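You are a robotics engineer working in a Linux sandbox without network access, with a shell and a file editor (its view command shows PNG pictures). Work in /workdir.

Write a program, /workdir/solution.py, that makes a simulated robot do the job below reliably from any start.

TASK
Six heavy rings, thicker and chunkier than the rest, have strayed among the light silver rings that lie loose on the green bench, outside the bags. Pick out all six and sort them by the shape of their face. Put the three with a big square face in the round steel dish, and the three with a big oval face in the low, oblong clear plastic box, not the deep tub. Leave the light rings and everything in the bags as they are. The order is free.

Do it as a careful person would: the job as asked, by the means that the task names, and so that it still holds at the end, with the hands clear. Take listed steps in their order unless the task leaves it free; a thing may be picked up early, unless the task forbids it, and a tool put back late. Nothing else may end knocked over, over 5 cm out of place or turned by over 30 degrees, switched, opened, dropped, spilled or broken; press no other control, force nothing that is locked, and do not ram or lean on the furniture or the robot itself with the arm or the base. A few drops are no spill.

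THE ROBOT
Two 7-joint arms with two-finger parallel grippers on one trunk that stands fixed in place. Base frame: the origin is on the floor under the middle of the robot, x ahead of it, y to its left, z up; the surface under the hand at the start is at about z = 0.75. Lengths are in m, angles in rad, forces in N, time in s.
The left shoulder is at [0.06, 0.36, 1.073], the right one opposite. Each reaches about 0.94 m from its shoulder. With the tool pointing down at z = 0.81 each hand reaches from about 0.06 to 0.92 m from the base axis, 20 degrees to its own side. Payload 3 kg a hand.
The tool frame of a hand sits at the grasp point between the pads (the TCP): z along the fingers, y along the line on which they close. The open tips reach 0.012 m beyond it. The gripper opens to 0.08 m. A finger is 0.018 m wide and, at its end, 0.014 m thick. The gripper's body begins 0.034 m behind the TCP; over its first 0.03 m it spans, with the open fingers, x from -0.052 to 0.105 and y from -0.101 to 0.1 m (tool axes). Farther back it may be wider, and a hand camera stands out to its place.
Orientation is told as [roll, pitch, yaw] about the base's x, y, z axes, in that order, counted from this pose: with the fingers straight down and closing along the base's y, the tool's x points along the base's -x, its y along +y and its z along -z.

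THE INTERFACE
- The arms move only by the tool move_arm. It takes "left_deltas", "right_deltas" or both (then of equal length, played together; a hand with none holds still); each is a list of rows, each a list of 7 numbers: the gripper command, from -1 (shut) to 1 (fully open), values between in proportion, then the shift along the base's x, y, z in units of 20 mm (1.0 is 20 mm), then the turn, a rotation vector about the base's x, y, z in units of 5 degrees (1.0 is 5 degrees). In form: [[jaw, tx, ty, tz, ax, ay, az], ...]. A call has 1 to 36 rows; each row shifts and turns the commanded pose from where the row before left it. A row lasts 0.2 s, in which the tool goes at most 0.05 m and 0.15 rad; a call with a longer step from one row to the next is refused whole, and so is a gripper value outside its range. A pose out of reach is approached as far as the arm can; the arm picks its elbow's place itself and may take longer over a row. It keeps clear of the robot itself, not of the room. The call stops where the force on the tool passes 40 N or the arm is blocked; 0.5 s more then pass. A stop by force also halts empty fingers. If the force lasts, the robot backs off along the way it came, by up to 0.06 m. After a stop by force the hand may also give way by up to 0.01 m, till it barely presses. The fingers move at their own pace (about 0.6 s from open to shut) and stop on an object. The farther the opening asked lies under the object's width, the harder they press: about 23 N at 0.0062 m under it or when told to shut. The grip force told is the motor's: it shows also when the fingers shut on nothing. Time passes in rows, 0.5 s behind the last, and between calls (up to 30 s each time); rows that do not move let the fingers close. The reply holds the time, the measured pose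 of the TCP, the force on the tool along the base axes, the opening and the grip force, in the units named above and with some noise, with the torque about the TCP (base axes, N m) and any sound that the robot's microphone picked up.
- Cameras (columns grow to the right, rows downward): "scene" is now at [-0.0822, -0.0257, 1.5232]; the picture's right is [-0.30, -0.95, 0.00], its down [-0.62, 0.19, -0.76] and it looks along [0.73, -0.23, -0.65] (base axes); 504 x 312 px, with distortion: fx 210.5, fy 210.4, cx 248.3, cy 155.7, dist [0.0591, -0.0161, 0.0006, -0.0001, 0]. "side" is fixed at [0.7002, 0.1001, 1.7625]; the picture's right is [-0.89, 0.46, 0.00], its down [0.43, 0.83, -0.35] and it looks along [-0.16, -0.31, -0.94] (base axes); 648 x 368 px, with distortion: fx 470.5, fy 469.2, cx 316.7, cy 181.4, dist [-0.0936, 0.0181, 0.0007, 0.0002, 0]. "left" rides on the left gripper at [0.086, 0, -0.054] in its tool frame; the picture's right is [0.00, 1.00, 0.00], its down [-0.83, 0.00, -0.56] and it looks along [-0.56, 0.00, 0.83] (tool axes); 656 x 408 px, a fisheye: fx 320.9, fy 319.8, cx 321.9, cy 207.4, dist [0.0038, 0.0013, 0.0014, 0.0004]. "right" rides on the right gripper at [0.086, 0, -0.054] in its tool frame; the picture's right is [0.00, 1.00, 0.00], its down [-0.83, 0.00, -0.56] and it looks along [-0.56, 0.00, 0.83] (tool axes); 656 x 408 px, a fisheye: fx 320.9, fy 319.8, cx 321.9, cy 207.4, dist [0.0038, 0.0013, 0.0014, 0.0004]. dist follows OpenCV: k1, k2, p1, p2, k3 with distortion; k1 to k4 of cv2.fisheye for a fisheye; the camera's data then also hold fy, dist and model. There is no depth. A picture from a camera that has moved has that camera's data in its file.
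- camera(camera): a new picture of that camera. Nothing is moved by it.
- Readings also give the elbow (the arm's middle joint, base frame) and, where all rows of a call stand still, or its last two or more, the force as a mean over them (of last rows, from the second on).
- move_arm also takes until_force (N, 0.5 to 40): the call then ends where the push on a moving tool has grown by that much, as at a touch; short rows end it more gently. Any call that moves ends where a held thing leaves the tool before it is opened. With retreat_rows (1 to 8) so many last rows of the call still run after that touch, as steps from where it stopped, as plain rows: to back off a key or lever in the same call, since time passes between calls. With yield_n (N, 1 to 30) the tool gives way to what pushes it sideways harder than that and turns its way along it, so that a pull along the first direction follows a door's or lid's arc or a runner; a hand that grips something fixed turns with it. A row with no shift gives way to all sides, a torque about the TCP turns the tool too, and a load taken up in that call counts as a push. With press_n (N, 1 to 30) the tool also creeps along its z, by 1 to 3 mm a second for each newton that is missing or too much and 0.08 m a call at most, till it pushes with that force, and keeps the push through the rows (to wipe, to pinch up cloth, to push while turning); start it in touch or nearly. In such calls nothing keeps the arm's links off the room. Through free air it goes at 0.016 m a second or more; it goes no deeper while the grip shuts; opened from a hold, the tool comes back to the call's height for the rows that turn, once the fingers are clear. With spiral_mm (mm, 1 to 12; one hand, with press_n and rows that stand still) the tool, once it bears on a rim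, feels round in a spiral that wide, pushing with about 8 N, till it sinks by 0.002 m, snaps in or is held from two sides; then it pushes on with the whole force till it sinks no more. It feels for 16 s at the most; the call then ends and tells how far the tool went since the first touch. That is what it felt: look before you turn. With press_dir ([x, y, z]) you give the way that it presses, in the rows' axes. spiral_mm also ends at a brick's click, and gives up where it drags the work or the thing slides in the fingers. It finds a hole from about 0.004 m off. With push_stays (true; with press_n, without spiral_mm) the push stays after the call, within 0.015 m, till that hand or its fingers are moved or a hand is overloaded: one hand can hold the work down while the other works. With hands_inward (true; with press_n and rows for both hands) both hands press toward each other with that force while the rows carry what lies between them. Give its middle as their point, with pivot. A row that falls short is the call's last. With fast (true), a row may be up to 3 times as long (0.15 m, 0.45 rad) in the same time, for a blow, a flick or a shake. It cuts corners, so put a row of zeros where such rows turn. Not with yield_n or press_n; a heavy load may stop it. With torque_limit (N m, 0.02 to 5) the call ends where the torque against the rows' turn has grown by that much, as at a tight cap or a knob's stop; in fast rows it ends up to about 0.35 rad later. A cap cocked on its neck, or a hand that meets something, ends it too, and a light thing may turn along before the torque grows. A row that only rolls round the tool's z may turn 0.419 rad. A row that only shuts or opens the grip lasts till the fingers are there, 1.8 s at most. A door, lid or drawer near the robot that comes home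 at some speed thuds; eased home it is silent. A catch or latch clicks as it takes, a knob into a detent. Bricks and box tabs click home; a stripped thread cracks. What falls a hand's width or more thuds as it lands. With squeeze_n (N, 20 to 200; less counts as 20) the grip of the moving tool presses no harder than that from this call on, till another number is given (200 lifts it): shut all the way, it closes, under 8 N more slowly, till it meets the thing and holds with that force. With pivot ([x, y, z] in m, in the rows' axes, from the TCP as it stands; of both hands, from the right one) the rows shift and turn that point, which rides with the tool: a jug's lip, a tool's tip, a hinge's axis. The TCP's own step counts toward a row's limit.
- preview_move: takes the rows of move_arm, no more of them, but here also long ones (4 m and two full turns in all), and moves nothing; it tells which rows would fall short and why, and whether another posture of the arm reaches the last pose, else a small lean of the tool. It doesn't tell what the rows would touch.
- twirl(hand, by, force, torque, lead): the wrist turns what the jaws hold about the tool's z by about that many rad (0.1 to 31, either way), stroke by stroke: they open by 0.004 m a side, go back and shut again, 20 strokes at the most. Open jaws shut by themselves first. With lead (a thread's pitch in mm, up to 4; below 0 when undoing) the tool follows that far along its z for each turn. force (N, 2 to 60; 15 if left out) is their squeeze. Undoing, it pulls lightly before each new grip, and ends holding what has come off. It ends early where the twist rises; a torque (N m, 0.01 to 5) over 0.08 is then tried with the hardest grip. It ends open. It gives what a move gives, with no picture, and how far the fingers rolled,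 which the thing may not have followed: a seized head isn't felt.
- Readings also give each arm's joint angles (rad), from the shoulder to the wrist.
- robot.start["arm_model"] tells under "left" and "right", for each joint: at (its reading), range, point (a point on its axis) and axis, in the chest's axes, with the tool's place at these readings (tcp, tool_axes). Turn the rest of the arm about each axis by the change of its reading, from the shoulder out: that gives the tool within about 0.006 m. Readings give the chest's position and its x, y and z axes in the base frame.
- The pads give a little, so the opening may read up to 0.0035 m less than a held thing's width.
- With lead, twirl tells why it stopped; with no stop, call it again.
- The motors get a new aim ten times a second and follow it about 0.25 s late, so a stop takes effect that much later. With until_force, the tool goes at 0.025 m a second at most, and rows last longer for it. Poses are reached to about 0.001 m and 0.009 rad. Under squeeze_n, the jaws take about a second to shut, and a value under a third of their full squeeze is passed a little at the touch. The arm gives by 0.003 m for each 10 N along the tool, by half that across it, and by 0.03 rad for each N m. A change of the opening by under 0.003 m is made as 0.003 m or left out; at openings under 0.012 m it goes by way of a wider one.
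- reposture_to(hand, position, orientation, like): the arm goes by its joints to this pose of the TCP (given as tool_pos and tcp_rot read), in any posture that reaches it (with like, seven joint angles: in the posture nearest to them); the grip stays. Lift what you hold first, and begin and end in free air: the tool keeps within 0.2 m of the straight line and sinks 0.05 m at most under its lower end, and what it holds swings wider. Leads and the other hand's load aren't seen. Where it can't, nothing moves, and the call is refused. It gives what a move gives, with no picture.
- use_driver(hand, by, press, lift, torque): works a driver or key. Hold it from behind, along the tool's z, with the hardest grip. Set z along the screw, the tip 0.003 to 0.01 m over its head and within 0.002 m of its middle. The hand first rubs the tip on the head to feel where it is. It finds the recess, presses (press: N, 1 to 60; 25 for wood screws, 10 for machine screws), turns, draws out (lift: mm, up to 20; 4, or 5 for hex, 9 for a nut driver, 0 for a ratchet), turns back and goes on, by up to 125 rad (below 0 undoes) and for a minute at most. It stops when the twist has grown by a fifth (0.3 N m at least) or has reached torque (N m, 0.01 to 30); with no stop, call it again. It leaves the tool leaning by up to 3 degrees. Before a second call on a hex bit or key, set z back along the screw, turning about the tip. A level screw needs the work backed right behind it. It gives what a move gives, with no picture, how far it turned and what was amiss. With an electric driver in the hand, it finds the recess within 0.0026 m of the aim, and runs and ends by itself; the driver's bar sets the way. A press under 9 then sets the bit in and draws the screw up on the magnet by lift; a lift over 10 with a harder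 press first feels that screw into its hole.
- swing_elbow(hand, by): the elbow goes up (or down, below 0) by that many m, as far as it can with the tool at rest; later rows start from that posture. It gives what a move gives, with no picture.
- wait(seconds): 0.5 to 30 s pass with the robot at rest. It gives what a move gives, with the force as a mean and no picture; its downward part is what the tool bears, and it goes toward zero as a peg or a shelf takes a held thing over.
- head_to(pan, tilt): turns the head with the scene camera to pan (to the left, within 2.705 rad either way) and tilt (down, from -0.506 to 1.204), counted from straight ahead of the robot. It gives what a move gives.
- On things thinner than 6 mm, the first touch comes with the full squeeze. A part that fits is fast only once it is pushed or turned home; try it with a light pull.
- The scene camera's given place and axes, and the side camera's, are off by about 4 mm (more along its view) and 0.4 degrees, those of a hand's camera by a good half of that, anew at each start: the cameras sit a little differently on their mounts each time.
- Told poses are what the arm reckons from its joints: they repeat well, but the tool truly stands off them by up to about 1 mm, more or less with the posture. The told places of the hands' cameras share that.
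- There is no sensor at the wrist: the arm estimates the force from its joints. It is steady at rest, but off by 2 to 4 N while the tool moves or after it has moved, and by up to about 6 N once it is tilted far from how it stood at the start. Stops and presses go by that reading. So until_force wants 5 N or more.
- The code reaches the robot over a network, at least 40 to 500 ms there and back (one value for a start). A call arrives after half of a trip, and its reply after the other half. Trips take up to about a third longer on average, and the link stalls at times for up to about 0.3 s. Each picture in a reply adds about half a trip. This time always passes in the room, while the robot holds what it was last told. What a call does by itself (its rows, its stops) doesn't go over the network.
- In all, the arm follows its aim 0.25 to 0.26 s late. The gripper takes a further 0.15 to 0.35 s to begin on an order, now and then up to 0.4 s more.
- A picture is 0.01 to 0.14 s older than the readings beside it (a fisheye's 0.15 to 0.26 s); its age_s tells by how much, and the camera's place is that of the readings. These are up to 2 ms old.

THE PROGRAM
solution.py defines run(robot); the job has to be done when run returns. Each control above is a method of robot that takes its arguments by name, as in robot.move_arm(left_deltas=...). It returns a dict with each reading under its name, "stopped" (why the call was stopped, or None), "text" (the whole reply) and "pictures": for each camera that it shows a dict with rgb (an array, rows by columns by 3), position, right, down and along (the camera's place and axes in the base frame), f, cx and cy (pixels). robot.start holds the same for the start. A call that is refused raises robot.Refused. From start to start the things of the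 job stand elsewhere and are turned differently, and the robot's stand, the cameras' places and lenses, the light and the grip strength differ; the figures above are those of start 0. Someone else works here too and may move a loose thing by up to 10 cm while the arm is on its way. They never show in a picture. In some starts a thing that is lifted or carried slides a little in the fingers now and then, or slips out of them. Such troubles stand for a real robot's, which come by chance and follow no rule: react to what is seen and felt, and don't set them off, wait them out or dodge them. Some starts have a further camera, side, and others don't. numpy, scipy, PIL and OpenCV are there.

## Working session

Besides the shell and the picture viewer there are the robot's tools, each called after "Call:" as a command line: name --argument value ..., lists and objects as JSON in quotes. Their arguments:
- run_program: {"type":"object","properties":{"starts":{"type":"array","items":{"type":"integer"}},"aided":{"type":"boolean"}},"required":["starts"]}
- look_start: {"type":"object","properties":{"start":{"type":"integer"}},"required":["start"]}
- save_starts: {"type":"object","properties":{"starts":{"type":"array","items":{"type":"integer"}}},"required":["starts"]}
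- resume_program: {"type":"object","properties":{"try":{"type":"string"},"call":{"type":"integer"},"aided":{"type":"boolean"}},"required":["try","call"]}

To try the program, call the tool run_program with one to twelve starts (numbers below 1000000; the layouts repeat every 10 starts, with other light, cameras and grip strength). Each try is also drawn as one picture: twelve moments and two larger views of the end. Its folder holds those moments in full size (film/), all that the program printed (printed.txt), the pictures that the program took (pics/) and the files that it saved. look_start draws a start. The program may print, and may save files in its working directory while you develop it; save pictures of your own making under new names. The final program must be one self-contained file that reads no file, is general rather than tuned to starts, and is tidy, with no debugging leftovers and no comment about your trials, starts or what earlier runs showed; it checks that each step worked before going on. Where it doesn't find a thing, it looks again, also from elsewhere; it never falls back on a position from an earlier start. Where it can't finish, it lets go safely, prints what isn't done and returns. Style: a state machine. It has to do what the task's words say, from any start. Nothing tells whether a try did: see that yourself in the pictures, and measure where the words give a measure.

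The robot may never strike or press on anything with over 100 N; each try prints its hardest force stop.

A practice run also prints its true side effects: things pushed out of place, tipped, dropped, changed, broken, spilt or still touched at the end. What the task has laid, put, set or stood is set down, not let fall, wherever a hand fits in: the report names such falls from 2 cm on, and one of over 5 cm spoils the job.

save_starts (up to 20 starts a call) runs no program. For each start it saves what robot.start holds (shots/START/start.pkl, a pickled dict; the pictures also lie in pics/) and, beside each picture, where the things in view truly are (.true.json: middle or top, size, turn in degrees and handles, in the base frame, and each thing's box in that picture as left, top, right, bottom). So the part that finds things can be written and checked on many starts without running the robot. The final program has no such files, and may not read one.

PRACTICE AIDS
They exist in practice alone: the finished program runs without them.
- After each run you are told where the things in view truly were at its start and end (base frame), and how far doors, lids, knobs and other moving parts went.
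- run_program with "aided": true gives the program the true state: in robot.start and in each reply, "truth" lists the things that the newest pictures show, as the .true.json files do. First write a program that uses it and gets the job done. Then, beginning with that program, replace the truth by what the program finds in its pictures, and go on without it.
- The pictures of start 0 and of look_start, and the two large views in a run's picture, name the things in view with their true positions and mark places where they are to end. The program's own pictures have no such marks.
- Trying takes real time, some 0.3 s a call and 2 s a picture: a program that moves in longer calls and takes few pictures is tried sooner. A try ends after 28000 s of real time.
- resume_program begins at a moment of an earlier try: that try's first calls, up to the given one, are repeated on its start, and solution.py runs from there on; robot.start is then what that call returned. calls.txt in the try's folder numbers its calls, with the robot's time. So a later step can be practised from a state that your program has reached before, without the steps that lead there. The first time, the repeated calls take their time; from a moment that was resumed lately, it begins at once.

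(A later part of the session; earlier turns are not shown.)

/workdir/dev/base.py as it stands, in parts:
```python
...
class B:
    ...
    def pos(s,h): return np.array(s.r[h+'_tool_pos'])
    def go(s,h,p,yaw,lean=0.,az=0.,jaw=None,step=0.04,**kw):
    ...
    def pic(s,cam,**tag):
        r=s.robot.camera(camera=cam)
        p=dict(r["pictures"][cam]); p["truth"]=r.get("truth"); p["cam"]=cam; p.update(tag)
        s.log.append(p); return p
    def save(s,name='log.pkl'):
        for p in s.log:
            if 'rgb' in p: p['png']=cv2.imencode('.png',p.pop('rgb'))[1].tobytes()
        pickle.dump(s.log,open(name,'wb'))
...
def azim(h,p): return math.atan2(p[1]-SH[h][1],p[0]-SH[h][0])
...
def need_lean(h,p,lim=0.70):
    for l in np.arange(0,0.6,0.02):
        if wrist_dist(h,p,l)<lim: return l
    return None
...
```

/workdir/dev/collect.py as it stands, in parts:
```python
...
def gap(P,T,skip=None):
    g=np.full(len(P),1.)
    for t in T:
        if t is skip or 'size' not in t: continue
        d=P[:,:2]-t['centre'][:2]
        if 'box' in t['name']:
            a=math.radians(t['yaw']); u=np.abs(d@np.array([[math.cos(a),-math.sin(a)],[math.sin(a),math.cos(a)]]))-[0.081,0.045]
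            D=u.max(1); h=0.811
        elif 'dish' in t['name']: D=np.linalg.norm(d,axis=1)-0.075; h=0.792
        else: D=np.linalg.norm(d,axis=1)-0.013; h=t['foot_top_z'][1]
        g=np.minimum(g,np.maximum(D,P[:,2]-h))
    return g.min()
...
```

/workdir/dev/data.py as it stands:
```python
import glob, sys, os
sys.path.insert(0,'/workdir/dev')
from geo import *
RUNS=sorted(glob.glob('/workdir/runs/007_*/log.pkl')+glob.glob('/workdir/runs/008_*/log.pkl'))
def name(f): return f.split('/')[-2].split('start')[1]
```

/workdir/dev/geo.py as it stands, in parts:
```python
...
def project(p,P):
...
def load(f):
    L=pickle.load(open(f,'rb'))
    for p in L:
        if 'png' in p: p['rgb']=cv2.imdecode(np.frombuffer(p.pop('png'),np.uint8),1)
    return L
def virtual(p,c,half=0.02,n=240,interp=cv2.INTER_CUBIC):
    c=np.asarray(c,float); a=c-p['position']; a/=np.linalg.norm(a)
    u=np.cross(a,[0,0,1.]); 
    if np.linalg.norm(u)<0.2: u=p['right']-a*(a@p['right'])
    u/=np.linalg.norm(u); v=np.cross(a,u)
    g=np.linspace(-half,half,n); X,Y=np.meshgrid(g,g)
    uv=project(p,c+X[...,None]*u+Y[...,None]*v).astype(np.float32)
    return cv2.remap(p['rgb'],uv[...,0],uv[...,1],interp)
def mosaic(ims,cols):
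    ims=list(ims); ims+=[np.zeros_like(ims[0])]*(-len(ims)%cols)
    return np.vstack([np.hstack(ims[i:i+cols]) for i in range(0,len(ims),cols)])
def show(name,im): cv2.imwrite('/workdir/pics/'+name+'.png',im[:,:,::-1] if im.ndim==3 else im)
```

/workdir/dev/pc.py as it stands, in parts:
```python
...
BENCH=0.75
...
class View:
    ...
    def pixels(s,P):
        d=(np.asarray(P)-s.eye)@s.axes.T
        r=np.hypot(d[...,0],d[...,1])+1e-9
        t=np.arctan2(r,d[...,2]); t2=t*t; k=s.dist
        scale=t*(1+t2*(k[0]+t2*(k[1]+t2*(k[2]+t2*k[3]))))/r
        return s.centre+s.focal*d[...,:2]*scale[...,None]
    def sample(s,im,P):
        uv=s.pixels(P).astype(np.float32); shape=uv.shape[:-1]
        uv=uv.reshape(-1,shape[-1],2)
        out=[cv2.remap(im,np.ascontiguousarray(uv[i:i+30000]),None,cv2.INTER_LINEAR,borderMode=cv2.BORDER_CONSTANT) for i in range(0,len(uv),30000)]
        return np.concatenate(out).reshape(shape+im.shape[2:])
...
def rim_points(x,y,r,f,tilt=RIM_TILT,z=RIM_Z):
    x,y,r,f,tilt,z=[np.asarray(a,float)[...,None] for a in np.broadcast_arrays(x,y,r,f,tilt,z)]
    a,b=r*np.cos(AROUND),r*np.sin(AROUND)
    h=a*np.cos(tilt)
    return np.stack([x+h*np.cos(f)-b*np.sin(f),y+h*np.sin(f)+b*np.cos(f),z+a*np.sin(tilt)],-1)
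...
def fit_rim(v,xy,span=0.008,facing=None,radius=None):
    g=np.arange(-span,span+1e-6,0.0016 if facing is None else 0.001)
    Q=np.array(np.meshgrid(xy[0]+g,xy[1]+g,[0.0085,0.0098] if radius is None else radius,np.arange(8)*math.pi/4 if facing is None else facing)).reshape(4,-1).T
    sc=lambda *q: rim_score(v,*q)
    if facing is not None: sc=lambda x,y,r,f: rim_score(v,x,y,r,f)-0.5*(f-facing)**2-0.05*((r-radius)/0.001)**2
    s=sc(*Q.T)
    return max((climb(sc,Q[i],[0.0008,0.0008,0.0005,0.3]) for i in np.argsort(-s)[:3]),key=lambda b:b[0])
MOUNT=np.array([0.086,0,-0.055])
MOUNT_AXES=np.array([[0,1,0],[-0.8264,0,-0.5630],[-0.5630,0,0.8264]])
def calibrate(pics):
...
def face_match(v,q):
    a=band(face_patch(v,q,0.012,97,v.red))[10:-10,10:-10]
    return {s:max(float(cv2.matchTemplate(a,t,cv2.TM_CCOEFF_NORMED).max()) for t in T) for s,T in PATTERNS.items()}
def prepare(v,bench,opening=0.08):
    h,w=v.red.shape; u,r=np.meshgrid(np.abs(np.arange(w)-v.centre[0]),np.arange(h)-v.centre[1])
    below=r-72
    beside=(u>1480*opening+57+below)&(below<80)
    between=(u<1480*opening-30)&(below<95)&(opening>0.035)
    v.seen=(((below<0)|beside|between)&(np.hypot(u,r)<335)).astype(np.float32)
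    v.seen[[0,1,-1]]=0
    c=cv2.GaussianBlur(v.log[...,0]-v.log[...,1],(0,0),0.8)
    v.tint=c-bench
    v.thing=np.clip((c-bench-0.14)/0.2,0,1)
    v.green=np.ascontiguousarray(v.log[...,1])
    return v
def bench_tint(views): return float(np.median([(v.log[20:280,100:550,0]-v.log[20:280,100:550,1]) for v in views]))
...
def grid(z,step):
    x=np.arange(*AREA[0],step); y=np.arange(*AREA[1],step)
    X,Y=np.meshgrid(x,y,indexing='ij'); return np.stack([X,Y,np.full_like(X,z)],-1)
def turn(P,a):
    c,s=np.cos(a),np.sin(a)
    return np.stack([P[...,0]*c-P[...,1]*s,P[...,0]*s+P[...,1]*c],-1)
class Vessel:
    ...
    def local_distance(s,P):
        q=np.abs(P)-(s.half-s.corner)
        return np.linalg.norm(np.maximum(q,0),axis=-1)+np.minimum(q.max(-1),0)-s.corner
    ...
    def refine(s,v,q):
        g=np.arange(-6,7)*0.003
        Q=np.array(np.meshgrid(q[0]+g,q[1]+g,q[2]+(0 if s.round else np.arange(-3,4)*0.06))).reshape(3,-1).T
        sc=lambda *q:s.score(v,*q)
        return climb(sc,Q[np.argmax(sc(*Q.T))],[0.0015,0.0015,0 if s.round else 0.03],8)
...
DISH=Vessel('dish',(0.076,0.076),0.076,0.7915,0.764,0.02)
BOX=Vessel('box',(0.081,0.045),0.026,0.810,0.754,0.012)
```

```bash
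cd /workdir && cat >> dev/pc.py <<'E'
def disc(inner,outer,step):
    g=np.arange(-int(outer/step)-1,int(outer/step)+2)*step; r=np.hypot(*np.meshgrid(g,g))
    k=((r>=inner)&(r<=outer)).astype(np.float32); return k/k.sum()
def peaks(a,size,floor,most):
    top=(a>=cv2.dilate(a,np.ones((size,size),np.uint8)))&(a>floor)
    ij=np.argwhere(top); return ij[np.argsort(-a[top])[:most]]
def ring_spots(v,step=0.0015):
    G=grid(0.76,step); d=G-v.eye
    seen=v.sample(v.seen,G)*(np.hypot(d[...,0],d[...,1])<-1.35*d[...,2])
    thing=v.sample(v.thing,G); green=v.sample(v.green,G); red=v.sample(v.red,G)
    mean=lambda a,i,o:cv2.filter2D(a,-1,disc(i,o,step))
    ok=mean(seen.astype(np.float32),0,0.018)>0.98
    around=mean(thing,0.019,0.027)
    blob=(mean(thing,0,0.012)-around)*ok
    hole=(mean(red,0.007,0.0115)-mean(red,0,0.004)-0.5*around)*ok
    hole=np.minimum(hole,mean(green,0.016,0.024)-mean(green,0,0.004))*ok
    out=[]
    for a,fl in((hole,0.25),(blob,0.25)):
        for i,j in peaks(a,13,fl,12):
            if all(np.hypot(*(G[i,j,:2]-o[0]))>0.012 for o in out): out.append((G[i,j,:2],float(blob[i,j]),float(hole[i,j])))
    return out
def ring_features(v,q):
    x,y,r,f=q
    bore=np.concatenate([rim_points(x,y,k*r,f) for k in(0.2,0.4,0.6)])
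    out=np.concatenate([rim_points(x,y,k,f,0,BENCH+0.005) for k in(0.021,0.025)])
    th=v.sample(v.thing,out[None])[0]; g=v.sample(v.green,out[None])[0]
    bench=np.median(g[th<=np.median(th)])
    dark=bench-np.mean(v.sample(v.green,bore[None]))
    return dark,th.mean()
E
cat > dev/t13.py <<'E'
import sys,time; sys.path.insert(0,'dev')
from data import *
from pc import *
R=[]
for f in RUNS:
    L=load(f); S=[p for p in L if p['kind']=='survey']; sh=calibrate(S); b=bench_tint([View(p) for p in S])
    H={tuple(t['centre']) for p in S for t in p['truth'] if 'heavy' in t['name']}; H=np.array(list(H))
    t0=time.time()
    for k,p in enumerate(S+[p for p in L if p['kind']=='top'][:2]):
        v=prepare(View(p,sh),b,p['w'])
        for xy,blob,hole in ring_spots(v):
            s,q=fit_rim(v,xy,0.0064); dark,clutter=ring_features(v,q)
            d=np.linalg.norm(H[:,:2]-q[:2],axis=1)
            R.append(dict(run=name(f),view=k,q=q,s=s,dark=dark,clutter=clutter,blob=blob,hole=hole,d=d.min(),id=d.argmin(),range=np.linalg.norm(v.eye-[*q[:2],0.76]),im=virtual({**p,'position':v.eye},[*q[:2],0.76],0.025,70)))
    G=[r for r in R if r['run']==name(f)]
    print(name(f),len(H),len(G),[sum(r['d']<0.012 and r['id']==i and r['view']<5 for r in G) for i in range(len(H))],round(time.time()-t0,1))
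pickle.dump(R,open('dev/cand.pkl','wb'))
E
python dev/t13.py; cat > dev/t14.py <<'E'
import sys,time; sys.path.insert(0,'dev')
from data import *
R=pickle.load(open('dev/cand.pkl','rb'))
im=np.full((700,1400,3),255,np.uint8)
for r in R:
    col=(255,0,0) if r['d']<0.012 else (0,0,255) if r['clutter']<0.3 else (0,180,0)
    cv2.circle(im,(int(r['s']*450),int(600-r['dark']*500)),2,col,-1)
    cv2.circle(im,(700+int(r['q'][2]*45000),int(600-r['dark']*500)),2,col,-1)
for k in range(0,13,2):
    cv2.putText(im,str(k/10),(0,600-k*50),0,0.4,(0,0,0)); cv2.putText(im,str(k/10),(k*45,690),0,0.4,(0,0,0)); cv2.putText(im,str(k),(700+k*45,690),0,0.4,(0,0,0))
N=sorted([r for r in R if r['d']>=0.012],key=lambda r:-min(r['s'],1.4*r['dark']))[:40]
P=sorted([r for r in R if r['d']<0.012],key=lambda r:min(r['s'],1.4*r['dark']))[:20]
show('a',np.vstack([im,mosaic([r['im'] for r in N+P],20)]))
E
python dev/t14.py
```

```text
1 6 94 [np.int64(3), np.int64(3), np.int64(3), np.int64(4), np.int64(2), np.int64(1)] 4.4
3 6 98 [np.int64(3), np.int64(3), np.int64(4), np.int64(3), np.int64(5), np.int64(3)] 4.4
20 6 98 [np.int64(5), np.int64(4), np.int64(3), np.int64(3), np.int64(3), np.int64(4)] 4.3
21 6 91 [np.int64(4), np.int64(4), np.int64(4), np.int64(3), np.int64(3), np.int64(1)] 4.2
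22 6 85 [np.int64(5), np.int64(2), np.int64(3), np.int64(5), np.int64(3), np.int64(4)] 4.0
23 6 111 [np.int64(3), np.int64(3), np.int64(4), np.int64(3), np.int64(5), np.int64(3)] 4.7
24 6 109 [np.int64(4), np.int64(4), np.int64(4), np.int64(5), np.int64(3), np.int64(5)] 5.0
25 6 98 [np.int64(4), np.int64(4), np.int64(3), np.int64(5), np.int64(4), np.int64(4)] 4.6
26 6 89 [np.int64(4), np.int64(2), np.int64(3), np.int64(3), np.int64(3), np.int64(1)] 3.9
27 6 94 [np.int64(4), np.int64(5), np.int64(4), np.int64(3), np.int64(3), np.int64(3)] 4.0
28 6 95 [np.int64(4), np.int64(3), np.int64(4), np.int64(3), np.int64(4), np.int64(3)] 3.9
29 6 90 [np.int64(4), np.int64(3), np.int64(3), np.int64(4), np.int64(4), np.int64(3)] 3.8
32 6 97 [np.int64(5), np.int64(4), np.int64(2), np.int64(3), np.int64(3), np.int64(5)] 4.0
34 6 111 [np.int64(4), np.int64(3), np.int64(5), np.int64(4), np.int64(4), np.int64(5)] 4.5
```

View /workdir/pics/a.png

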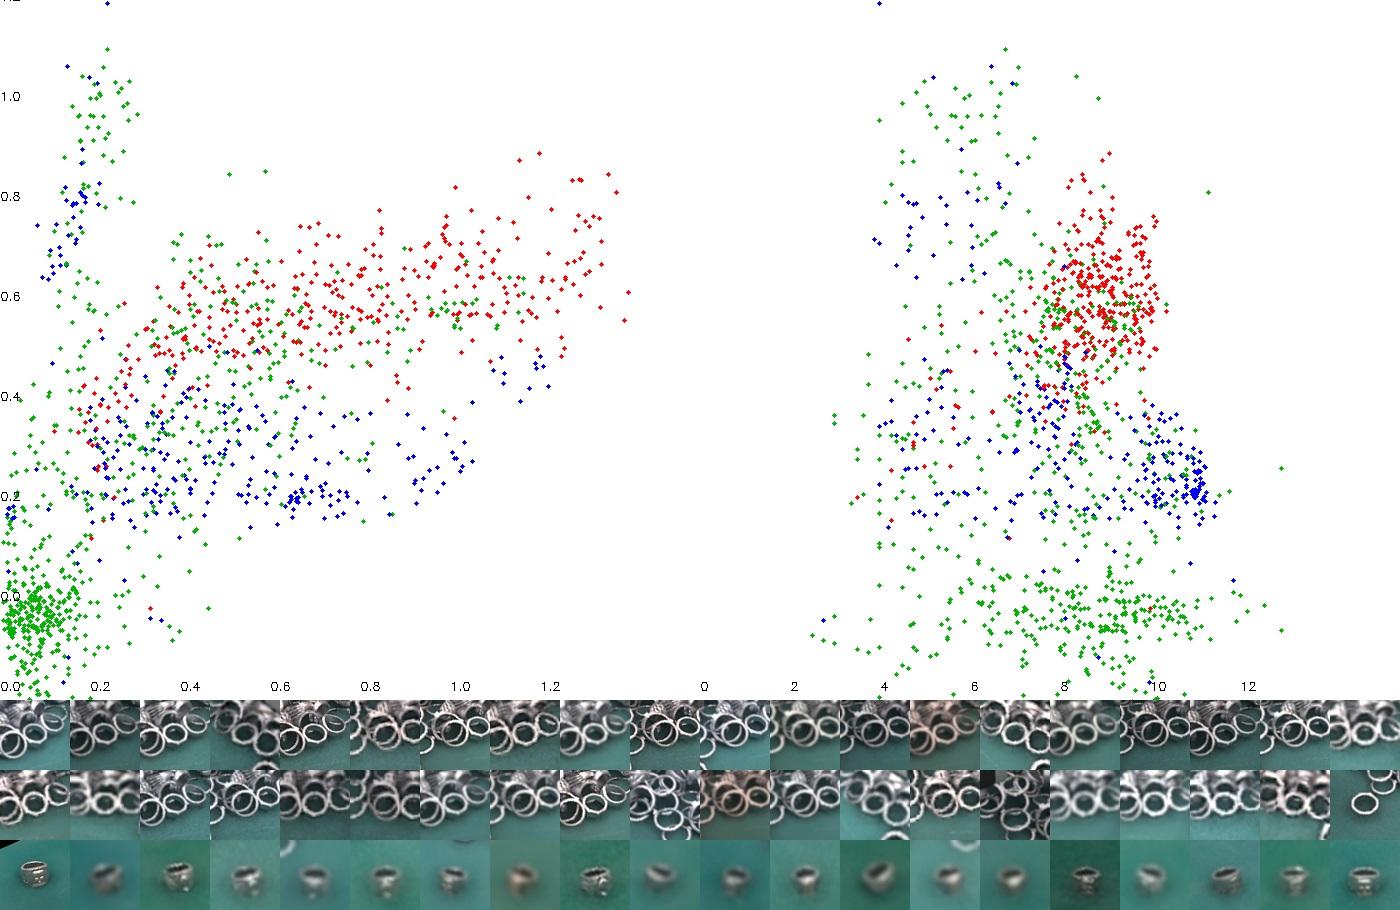

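```bash
cd /workdir && cat > dev/t15.py <<'E'
import sys,time; sys.path.insert(0,'dev')
from data import *
from pc import *
ims={'dish':[],'box':[]}
for f in RUNS[:12]:
    L=load(f); S=[p for p in L if p['kind']=='survey']; sh=calibrate(S)
    for n in ims:
        p=[p for p in L if p['kind']=='placed' and n in p['thing']['name']][-1]; t=p['thing']; v=View(p,sh)
        g=np.arange(-0.075,0.075,0.0006); P=np.stack(np.meshgrid(g,g if n=='dish' else g[40:-40]),-1); P=turn(P*[1,-1],math.radians(t['yaw']))+t['centre'][:2]
        ims[n].append(v.sample(v.rgb,np.concatenate([P,np.full_like(P[...,:1],0.772 if n=='dish' else 0.762)],-1)))
show('a',np.vstack([mosaic(ims['dish'],6),mosaic(ims['box'],6)]))
E
python dev/t15.py
```

```text
(no output)
```

View /workdir/pics/a.png

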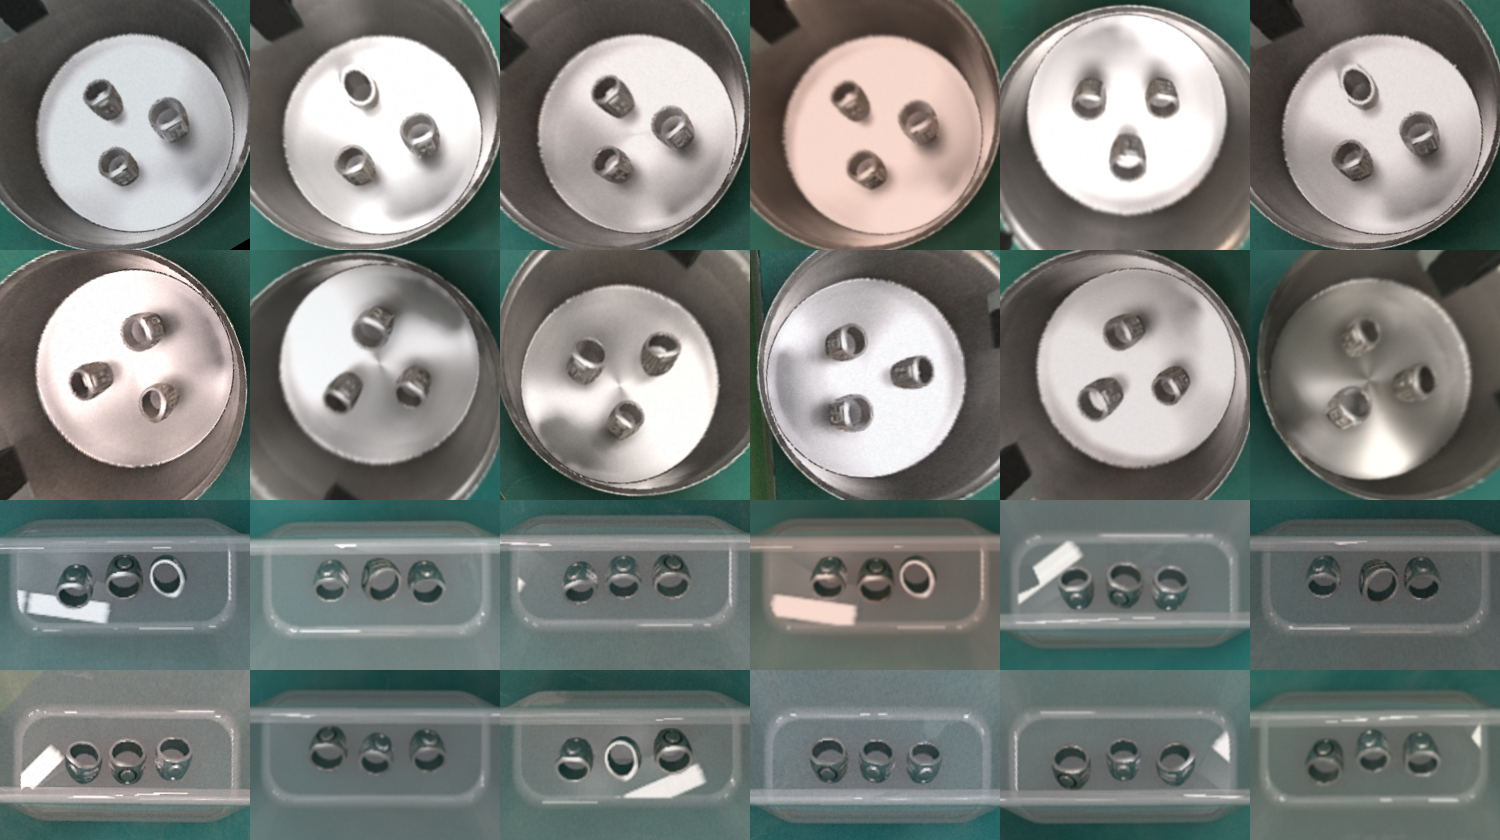

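```bash
cd /workdir && cat > dev/t16.py <<'E'
import sys,time; sys.path.insert(0,'dev')
from data import *
from pc import *
L=load(RUNS[2]); S=[p for p in L if p['kind']=='survey']; sh=calibrate(S); b=bench_tint([View(p) for p in S])
T={(t['name'],tuple(t['centre'])):t for p in L for t in p['truth']}
import collections
print(collections.Counter(k[0] for k in T))
for nm,sel in(('bigbag',lambda c:c[1]<-0.42),('heap',lambda c:-0.42<c[1]<0.08 and c[0]>0.78),('smallbag',lambda c:0.1<c[1]<0.3 and c[0]>0.66)):
    z=[t['foot_top_z'][1] for t in T.values() if sel(t['centre']) and 'ring' in t['name'] and 'box' not in t['name'] and 'foot_top_z' in t]; print(nm,len(z),max(z) if z else None)
# visual hull
V=[prepare(View(p,sh),b,p['w']) for p in L[:]]
H=np.zeros(grid(0,0.002).shape[:2])
for z in np.arange(0.755,0.88,0.005):
    G=grid(z,0.002); occ=np.ones(H.shape,bool); n=np.zeros(H.shape)
    for v in V:
        s=v.sample(v.seen,G)>0.99; occ&=~(s&(v.sample(v.thing,G)<0.15)); n+=s
    H[occ&(n>2)&((H>0)|(z<0.76))]=z-0.75
im=cv2.applyColorMap(np.clip(H/0.125*255,0,255).astype(np.uint8),cv2.COLORMAP_TURBO)[:,:,::-1]
bar=cv2.applyColorMap(np.repeat((np.arange(625)//50*50/625*255).astype(np.uint8)[None],20,0),cv2.COLORMAP_TURBO)[:,:,::-1]
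show('a',cv2.resize(np.vstack([im[::-1,::-1],bar]),None,fx=1.6,fy=1.6,interpolation=cv2.INTER_NEAREST))
E
python dev/t16.py
```

```text
Counter({'faceted band ring': 20, 'small signet ring': 17, 'heavy oval ring': 11, 'heavy square ring': 9, 'slim ring': 9, 'domed ring': 5, 'lidded ring box': 3, 'steel weighing dish': 1, 'upper lamp arm': 1, 'lower lamp arm': 1, 'inspection lamp plug': 1, 'inspection lamp cord': 1, 'miscast open ring': 1, 'ribbed ring': 1})
bigbag 10 0.769
heap 28 0.775
smallbag 16 0.783
```

View /workdir/pics/a.png

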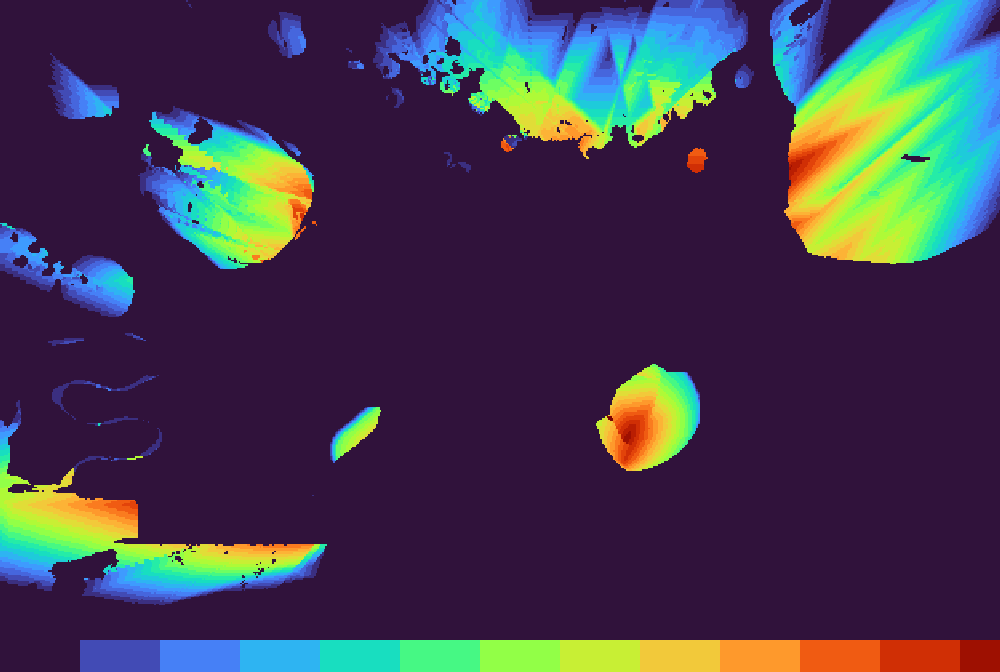

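```bash
cd /workdir && cat dev/base.py > solution.py && cat >> solution.py <<'E'
def run(robot):
    b=B(robot)
    b.go('left',[0.35,0.25,1.12],0.); b.go('left',[0.22,0.36,1.2],0.)
    def reach(p,yaw,**kw): return b.go('right',p,yaw,need_lean('right',p) or 0,azim('right',p),**kw)
    for x,y in ((0.72,-0.5),(0.76,-0.55),(0.8,-0.5),(0.84,-0.55),(0.72,0.16),(0.75,0.18)):
        reach([x,y,0.9],0.,jaw=-1.); reach([x,y,0.785],0.,step=0.004,until_force=6); print('PROBE',x,y,b.pos('right'),b.r['stopped'])
        reach([x,y,0.9],0.)
    reach([0.62,-0.05,0.9],0.,jaw=1.)
    b.go('right',[0.66,-0.02,0.80],0.9,0.6,0.9); b.pic('right')
    b.go('right',[0.66,-0.2,0.9],0.); b.go('right',[0.72,-0.36,0.80],-1.2,0.6,-1.2); b.pic('right')
    b.go('right',[0.6,-0.2,0.95],0.)
    r=robot.reposture_to(hand='right',position=[0.55,-0.2,1.0],orientation=[0,0,0],like=[0.03,-0.469,0.086,2.459,0.042,1.152,0.087]); print(r['text'])
    b.save()
E
```

```text
(no output)
```

Call:
run_program --starts '[0]' --aided true

```text
start 0: the program ran to its end; ended at 73 s after 28 calls; force stops 0; side effects: backbagged signet was pushed out of place; backbagged slim was pushed out of place; backbagged signet was pushed out of place; backbagged leaf was pushed out of place; backbagged signet was pushed out of place; backbagged signet was pushed out of place; picture: runs/009_start0/film.png
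truly, at the start (base frame, m): heavy square ring middle [0.73, -0.303, 0.756], turned -140.0 degrees; steel weighing dish middle [0.481, -0.294, 0.771], turned -121.0 degrees; heavy square ring middle [0.606, -0.166, 0.756], turned -177.0 degrees; heavy square ring middle [0.712, 0.001, 0.756], turned 20.0 degrees; heavy oval ring middle [0.8, -0.368, 0.756], turned -151.0 degrees; lidded ring box middle [0.457, -0.001, 0.78], turned 129.0 degrees; heavy oval ring middle [0.664, -0.111, 0.756], turned -126.0 degrees; heavy oval ring middle [0.586, 0.035, 0.756], turned 30.0 degrees; faceted band ring middle [0.699, 0.159, 0.757], turned -83.0 degrees; faceted band ring middle [0.714, 0.111, 0.759], turned -20.0 degrees; inspection lamp plug middle [0.387, 0.42, 0.812], turned 90.0 degrees; faceted band ring middle [0.707, 0.152, 0.756], turned -31.0 degrees; faceted band ring middle [0.721, 0.147, 0.767], turned -58.0 degrees; faceted band ring middle [0.723, 0.155, 0.767], turned 132.0 degrees
truly, at the end (base frame, m): heavy square ring middle [0.73, -0.303, 0.756], turned -140.0 degrees; steel weighing dish middle [0.481, -0.294, 0.771], turned -121.0 degrees; heavy square ring middle [0.606, -0.166, 0.756], turned -177.0 degrees; heavy square ring middle [0.712, 0.001, 0.756], turned 20.0 degrees; heavy oval ring middle [0.8, -0.368, 0.756], turned -151.0 degrees; lidded ring box middle [0.457, -0.001, 0.78], turned 129.0 degrees; heavy oval ring middle [0.664, -0.111, 0.756], turned -126.0 degrees; heavy oval ring middle [0.586, 0.035, 0.756], turned 30.0 degrees; small signet ring middle [0.786, -0.074, 0.753], turned -45.0 degrees; small signet ring middle [0.816, -0.237, 0.753], turned 46.0 degrees; faceted band ring middle [0.822, -0.135, 0.753], turned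 -10.0 degrees; slim ring middle [0.838, -0.179, 0.757], turned -55.0 degrees; faceted band ring middle [0.838, -0.198, 0.755], turned 141.0 degrees; upper lamp arm middle [0.552, 0.531, 1.137], turned to -0.0 degrees (shut -35.0, open 25.0); small signet ring middle [0.801, -0.051, 0.753], turned -69.0 degrees; domed ring middle [0.841, -0.217, 0.755], turned 47.0 degrees
truly, parts that move: lamp shade turns from -15 (shut) to 100 (open) degrees: -0 at the start, -0 to -0 on the way, -0 at the end; lower lamp arm turns from -25 (shut) to 15 (open) degrees: -0 at the start, -0 to -0 on the way, -0 at the end; upper lamp arm turns from -35 (shut) to 25 (open) degrees: -0 at the start, -0 to -0 on the way, -0 at the end
d): the force on the tool changed by as much as was asked; the commanded pose now lies on the row's line, as far along as the tool got q [0.646, 1.22, 0.035, 0.955, -0.04, 0.628, 0.677] t 50.8 pics []
PROBE 0.72 0.16 [0.7202 0.1597 0.7886] stopped in row 30 (right hand): the force on the tool changed by as much as was asked; the commanded pose now lies on the row's line, as far along as the tool got
go right [0.72 0.16 0.9 ] yaw 0.00 lean 0.28 err 1.5mm 0.004 stopped None q [0.649, 1.042, 0.033, 0.962, -0.038, 0.862, 0.684] t 52.0 pics []
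go right [0.75 0.18 0.9 ] yaw 0.00 lean 0.52 err 1.2mm 0.002 stopped None q [0.648, 1.103, 0.03, 0.951, -0.042, 0.567, 0.686] t 53.0 pics []
go right [0.75  0.18  0.785] yaw 0.00 lean 0.00 err 82.9mm 0.382 stopped None q [0.656, 1.41, 0.033, 0.412, -0.033, 0.939, 0.67] t 55.5 pics []
PROBE 0.75 0.18 [0.75   0.1804 0.8679] None
go right [0.75 0.18 0.9 ] yaw 0.00 lean 0.52 err 0.4mm 0.003 stopped None q [0.653, 1.1, 0.019, 0.958, -0.03, 0.565, 0.679] t 56.7 pics []
go right [ 0.62 -0.05  0.9 ] yaw 0.00 lean 0.00 err 1.1mm 0.005 stopped None q [0.487, 0.476, 0.021, 1.869, -0.012, 0.792, 0.515] t 58.6 pics []
go right [ 0.66 -0.02  0.8 ] yaw 0.90 lean 0.60 err 0.9mm 0.009 stopped None q [0.056, 0.822, 0.436, 1.967, -0.127, -0.103, -0.492] t 61.5 pics []
go right [ 0.66 -0.2   0.9 ] yaw 0.00 lean 0.00 err 1.2mm 0.005 stopped None q [0.206, 0.429, 0.058, 1.946, -0.03, 0.768, 0.283] t 64.4 pics []
go right [ 0.72 -0.36  0.8 ] yaw -1.20 lean 0.60 err 0.5mm 0.006 stopped None q [0.627, 0.824, -0.592, 1.855, -0.379, 0.489, 1.747] t 68.2 pics []
go right [ 0.6  -0.2   0.95] yaw 0.00 lean 0.00 err 1.1mm 0.003 stopped None q [0.326, 0.199, -0.037, 2.149, 0.007, 0.796, 0.283] t 72.3 pics []
time_s: 73.4
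left_tool_pos: [0.2203, 0.3602, 1.2002]
left_tcp_rot: [0.0, 0.0, 0.0]
left_ft_force: [0.8, 0.9, 0.1]
left_wrist_torque: [-0.08, 0.05, 0.1]
left_grip_width: 0.08
left_finger_force: 0.2
left_joint angles: [0.349, -1.321, -0.143, 2.628, -0.143, 1.829, 0.278]
left_elbow: [-0.2051, 0.469, 1.23]
right_tool_pos: [0.55, -0.2001, 0.9999]
right_tcp_rot: [-0.002, -0.001, 0.002]
right_ft_force: [-0.8, 1.8, 0.3]
right_wrist_torque: [-0.14, -0.09, 0.22]
right_grip_width: 0.08
right_finger_force: 0.0
right_joint angles: [0.34, -0.009, -0.024, 2.276, -0.003, 0.874, 0.318]
right_elbow: [0.1361, -0.335, 1.3899]
chest position: [-0.0001, -0.0003, 1.073]
chest axes: [[1.0, -0.0001, 0.0], [0.0001, 1.0, 0.0], [0.0, 0.0, 1.0]]
head pan, tilt: [-0.304, 0.702]
```

```bash
cd /workdir && cp dev/collect.py solution.py; grep PROBE runs/009_start0/printed.txt | cut -c1-80; python -c "
import sys; sys.path.insert(0,'dev')
from geo import *
L=load('runs/009_start0/log.pkl')
ims=[]
for p,c in zip(L,([0.75,0.18],[0.78,-0.53])):
    im=p['rgb'].copy()
    for z in np.arange(0.75,0.86,0.02):
        u=project(p,[*c,z]); cv2.circle(im,tuple(int(x) for x in u),2,(255,0,0),-1); cv2.putText(im,'%.2f'%z,(int(u[0])+4,int(u[1])),0,0.35,(255,255,0))
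    ims.append(im)
show('a',mosaic(ims,2))"
```

```text
PROBE 0.72 -0.5 [ 0.7192 -0.5004  0.7843] None
PROBE 0.76 -0.55 [ 0.7614 -0.5496  0.7869] None
PROBE 0.8 -0.5 [ 0.8005 -0.5005  0.7921] stopped in row 29 (right hand): the for
PROBE 0.84 -0.55 [ 0.8416 -0.5497  0.7941] stopped in row 29 (right hand): the f
PROBE 0.72 0.16 [0.7202 0.1597 0.7886] stopped in row 30 (right hand): the force
PROBE 0.75 0.18 [0.75   0.1804 0.8679] None
```

View /workdir/pics/a.png

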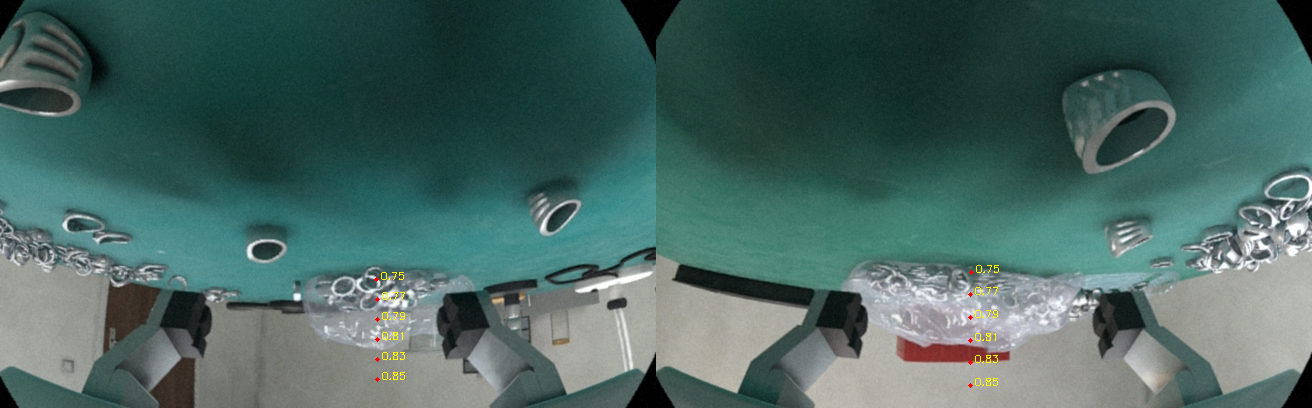

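```bash
cd /workdir && cat >> dev/pc.py <<'E'
def contents(V,v,pose,step=0.001):
    g=np.arange(-80,81)*step; P=np.stack(np.meshgrid(g,g,indexing='ij'),-1)
    xy=turn(P,pose[2])+pose[:2]
    a=v.sample(v.green,np.dstack([xy,np.full(xy.shape[:2],V.floor+0.006)]))
    D=V.local_distance(P); inside=D<-V.taper-0.003
    level=np.median(a[inside])
    a=np.where(inside,a,level)
    if not V.round: a=np.minimum(a,level)
    a=cv2.GaussianBlur(a.astype(np.float32),(0,0),0.7)
    dark=cv2.morphologyEx(a,cv2.MORPH_BLACKHAT,(disc(0,0.012,step)>0).astype(np.uint8))
    m=cv2.filter2D(np.minimum(dark,0.5),-1,disc(0,0.010,step)); out=[]
    while len(out)<5:
        j=np.unravel_index(m.argmax(),m.shape); out.append((float(m[j]),xy[j])); m[np.linalg.norm(P-P[j],axis=-1)<0.019]=0
    return out,dark
E
cat > dev/t17.py <<'E'
import sys,time; sys.path.insert(0,'dev')
from data import *
from pc import *
R={'dish':[],'box':[]}
for f in RUNS:
    L=load(f); S=[p for p in L if p['kind']=='survey']; sh=calibrate(S); b=bench_tint([View(p) for p in S]); n={'dish':0,'box':0}
    for p in L:
        if p['kind'] not in('cont','placed'): continue
        t=p['thing']; V=DISH if 'dish' in t['name'] else BOX
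        n[V.name]+=p['kind']=='placed'
        v=prepare(View(p,sh),b,p['w']); s,q=V.refine(v,np.array([*t['centre'][:2],math.radians(t['yaw'])]))
        c,dark=contents(V,v,q); k=n[V.name]
        R[V.name].append((c[k-1][0] if k else 1,c[k][0],np.clip(dark*400,0,255).astype(np.uint8)))
ims=[]
for k,G in R.items():
    print(k,'weakest true',np.round(np.sort([g[0] for g in G])[:8],3),'strongest false',np.round(np.sort([g[1] for g in G])[-8:],3))
    ims+=[g[2] for g in sorted(G,key=lambda g:g[0])[:4]+sorted(G,key=lambda g:g[1])[-5:]]
show('a',mosaic(ims,9))
E
python dev/t17.py
```

```text
dish weakest true [0.279 0.281 0.286 0.328 0.366 0.372 0.379 0.382] strongest false [0.362 0.366 0.366 0.367 0.371 0.389 0.396 0.413]
box weakest true [0.191 0.191 0.2   0.203 0.203 0.204 0.204 0.208] strongest false [0.128 0.129 0.131 0.131 0.133 0.133 0.137 0.151]
```

View /workdir/pics/a.png

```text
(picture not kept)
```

```bash
cd /workdir && cat > dev/t18.py <<'E'
import sys,time; sys.path.insert(0,'dev')
from data import *
from pc import *
def cal(pics):
    m=cv2.GaussianBlur(np.max([cv2.GaussianBlur(p['rgb'],(0,0),1).max(-1) for p in pics],0).astype(np.float32),(0,0),0.5)
    c=[]
    for u0,u1 in((125,235),(410,520)):
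        w=m[270:385,u0:u1]
        lo=np.percentile(w,10); hi=np.percentile(w,50)
        k=cv2.morphologyEx((w<lo+0.35*(hi-lo)).astype(np.uint8),cv2.MORPH_OPEN,np.ones((9,9),np.uint8))
        n,lab,st,ce=cv2.connectedComponentsWithStats(k)
        c.append(ce[1+np.argmax(st[1:,4])]+(u0,270))
    v=View(pics[0]); v.axes=MOUNT_AXES
    def pr(x):
        v.eye=MOUNT+x@MOUNT_AXES
        return (v.pixels(np.array([[0,-0.0455,0.0035],[0,0.0455,0.0035]]))-c).ravel()
    r=least_squares(pr,[0,0,0],x_scale=1e-3); return r.x
E1=[];E2=[];E5=[]
for f in RUNS:
    L=load(f); S=[p for p in L if p['kind']=='survey']; sh=calibrate(S); T=[p for p in L if p['kind']=='top']
    E1+=[np.linalg.norm(cal([p])-sh)*1000 for p in S+T]; E2+=[np.linalg.norm(cal([p,q])-sh)*1000 for p,q in zip(S+T,(S+T)[1:])]; E5.append(np.linalg.norm(cal(S)-sh)*1000)
for E in(E1,E2,E5): print(np.round(np.percentile(E,[50,90,99,100]),1))
# false face matches
out=[]
for f in RUNS:
    L=load(f); S=[p for p in L if p['kind']=='survey']; sh=calibrate(S); b=bench_tint([View(p) for p in S])
    H=np.array(list({tuple(t['centre']) for p in L for t in p['truth'] if 'heavy' in t['name']}))
    for p in L:
        if p['kind'] not in('face','top'): continue
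        v=prepare(View(p,sh),b,p['w'])
        for xy,blob,hole in ring_spots(v):
            if np.linalg.norm(H[:,:2]-xy,axis=1).min()<0.02: continue
            s,q=fit_rim(v,xy,0.0048)
            if s<0.4: continue
            dark,cl=ring_features(v,q); d=v.eye[:2]-q[:2]
            m=face_match(v,q); m2=face_match(v,[*q[:3],math.atan2(d[1],d[0])])
            out.append((s,dark,cl,q[2],max(m['square'],m2['square']),max(m['oval'],m2['oval'])))
out=np.array(out); print(len(out),np.round(np.percentile(out,[50,90,99,100],axis=0),3))
print(np.round(out[np.argsort(-out[:,4:].max(1))[:8]],3))
E
python dev/t18.py
```

```text
[0.2 0.5 0.9 1.1]
[0.2 0.3 0.7 0.8]
[0.1 0.2 0.2 0.2]
520 [[0.786 0.278 0.357 0.009 0.366 0.27 ]
 [1.125 0.526 0.711 0.011 0.453 0.345]
 [1.292 0.706 0.949 0.011 0.517 0.47 ]
 [1.324 0.791 0.981 0.012 0.552 0.516]]
[[ 1.016 -4.303  0.063  0.01   0.552  0.474]
 [ 0.98   0.107  0.131  0.01   0.542  0.468]
 [ 1.047 -4.324  0.098  0.01   0.523  0.448]
 [ 1.007 -4.604  0.088  0.01   0.521  0.497]
 [ 0.4    0.125  0.27   0.007  0.519  0.332]
 [ 1.021 -2.255  0.073  0.01   0.517  0.49 ]
 [ 0.593  0.182  0.274  0.011  0.31   0.516]
 [ 0.985 -4.512  0.064  0.01   0.515  0.445]]
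```

```bash
cd /workdir && python - <<'E'
s=open('dev/pc.py').read()
a=s.index('def contents')
s=s[:a]+'''def contents(V,v,pose,step=0.001):
    g=np.arange(-80,81)*step; P=np.stack(np.meshgrid(g,g,indexing='ij'),-1)
    xy=turn(P,pose[2])+pose[:2]
    a=v.sample(v.green,np.dstack([xy,np.full(xy.shape[:2],V.floor+0.004)]))
    inside=V.local_distance(P)<-V.taper
    if not V.round: a=np.minimum(a,np.median(a[inside]))
    a=cv2.GaussianBlur(a,(0,0),0.8)
    gx,gy=np.gradient(a); mag=np.hypot(gx,gy)
    w=inside*np.clip((mag-0.02)/0.06,0,1)/(mag**2+1e-9)
    xx,yy,c=[cv2.filter2D(t*w,-1,disc(0,0.012,step)) for t in(gx*gx,gy*gy,gx*gy)]
    m=xx+yy-np.hypot(xx-yy,2*c); dark=m.copy(); out=[]
    while len(out)<5:
        j=np.unravel_index(m.argmax(),m.shape); out.append((float(m[j]),xy[j])); m[np.linalg.norm(P-P[j],axis=-1)<0.021]=0
    return out,dark
'''
s=s.replace('borderMode=cv2.BORDER_CONSTANT)','borderMode=cv2.BORDER_REPLICATE)').replace("v.seen[[0,1,-1]]=0","v.seen[[0,1,-1]]=0; v.seen[:,[0,-1]]=0")
open('dev/pc.py','w').write(s)
E
python dev/t17.py
```

```text
dish weakest true [0.476 0.527 0.568 0.57  0.601 0.602 0.605 0.618] strongest false [0.466 0.474 0.477 0.48  0.481 0.484 0.492 0.52 ]
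box weakest true [0.354 0.391 0.392 0.395 0.399 0.405 0.408 0.409] strongest false [0.165 0.171 0.177 0.19  0.22  0.244 0.287 0.29 ]
```

View /workdir/pics/a.png

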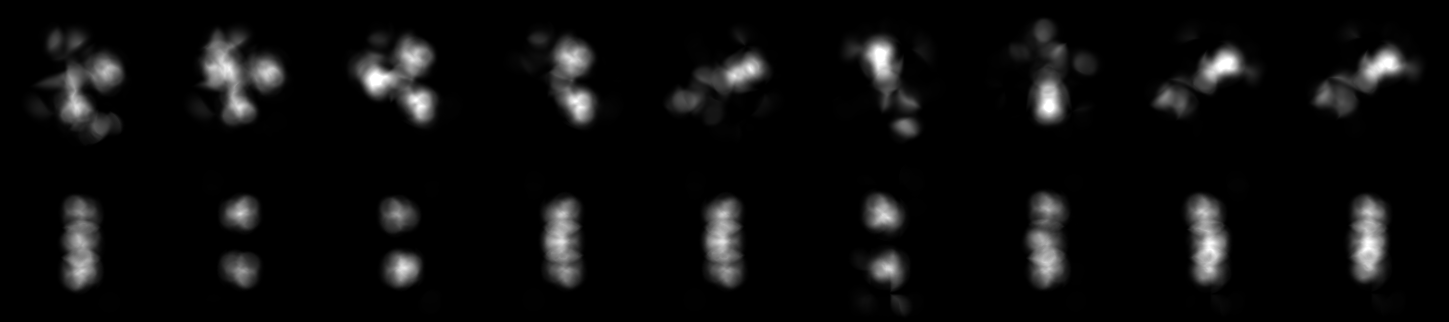

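```bash
cd /workdir && python - <<'E'
s=open('dev/pc.py').read()
a=s.index("    a=cv2.GaussianBlur(a,(0,0),0.8)\n    gx")
s=s[:a]+'''    fine=cv2.GaussianBlur(a,(0,0),2.2)-cv2.GaussianBlur(a,(0,0),0.9)
    e=(np.clip((np.abs(fine)-0.012)/0.04,0,1)*inside).astype(np.float32); dark=e*0.6; out=[]
    while len(out)<5:
        m=cv2.filter2D(e,-1,disc(0,0.012,step))
        j=np.unravel_index(m.argmax(),m.shape); out.append((float(m[j]),xy[j])); e[np.linalg.norm(P-P[j],axis=-1)<0.016]=0
    return out,dark
'''
open('dev/pc.py','w').write(s)
E
python dev/t17.py
```

```text
dish weakest true [0.671 0.688 0.703 0.71  0.751 0.765 0.77  0.775] strongest false [0.553 0.563 0.61  0.639 0.645 0.654 0.659 0.675]
box weakest true [0.679 0.679 0.689 0.695 0.696 0.702 0.703 0.707] strongest false [0.246 0.251 0.252 0.253 0.267 0.279 0.281 0.302]
```

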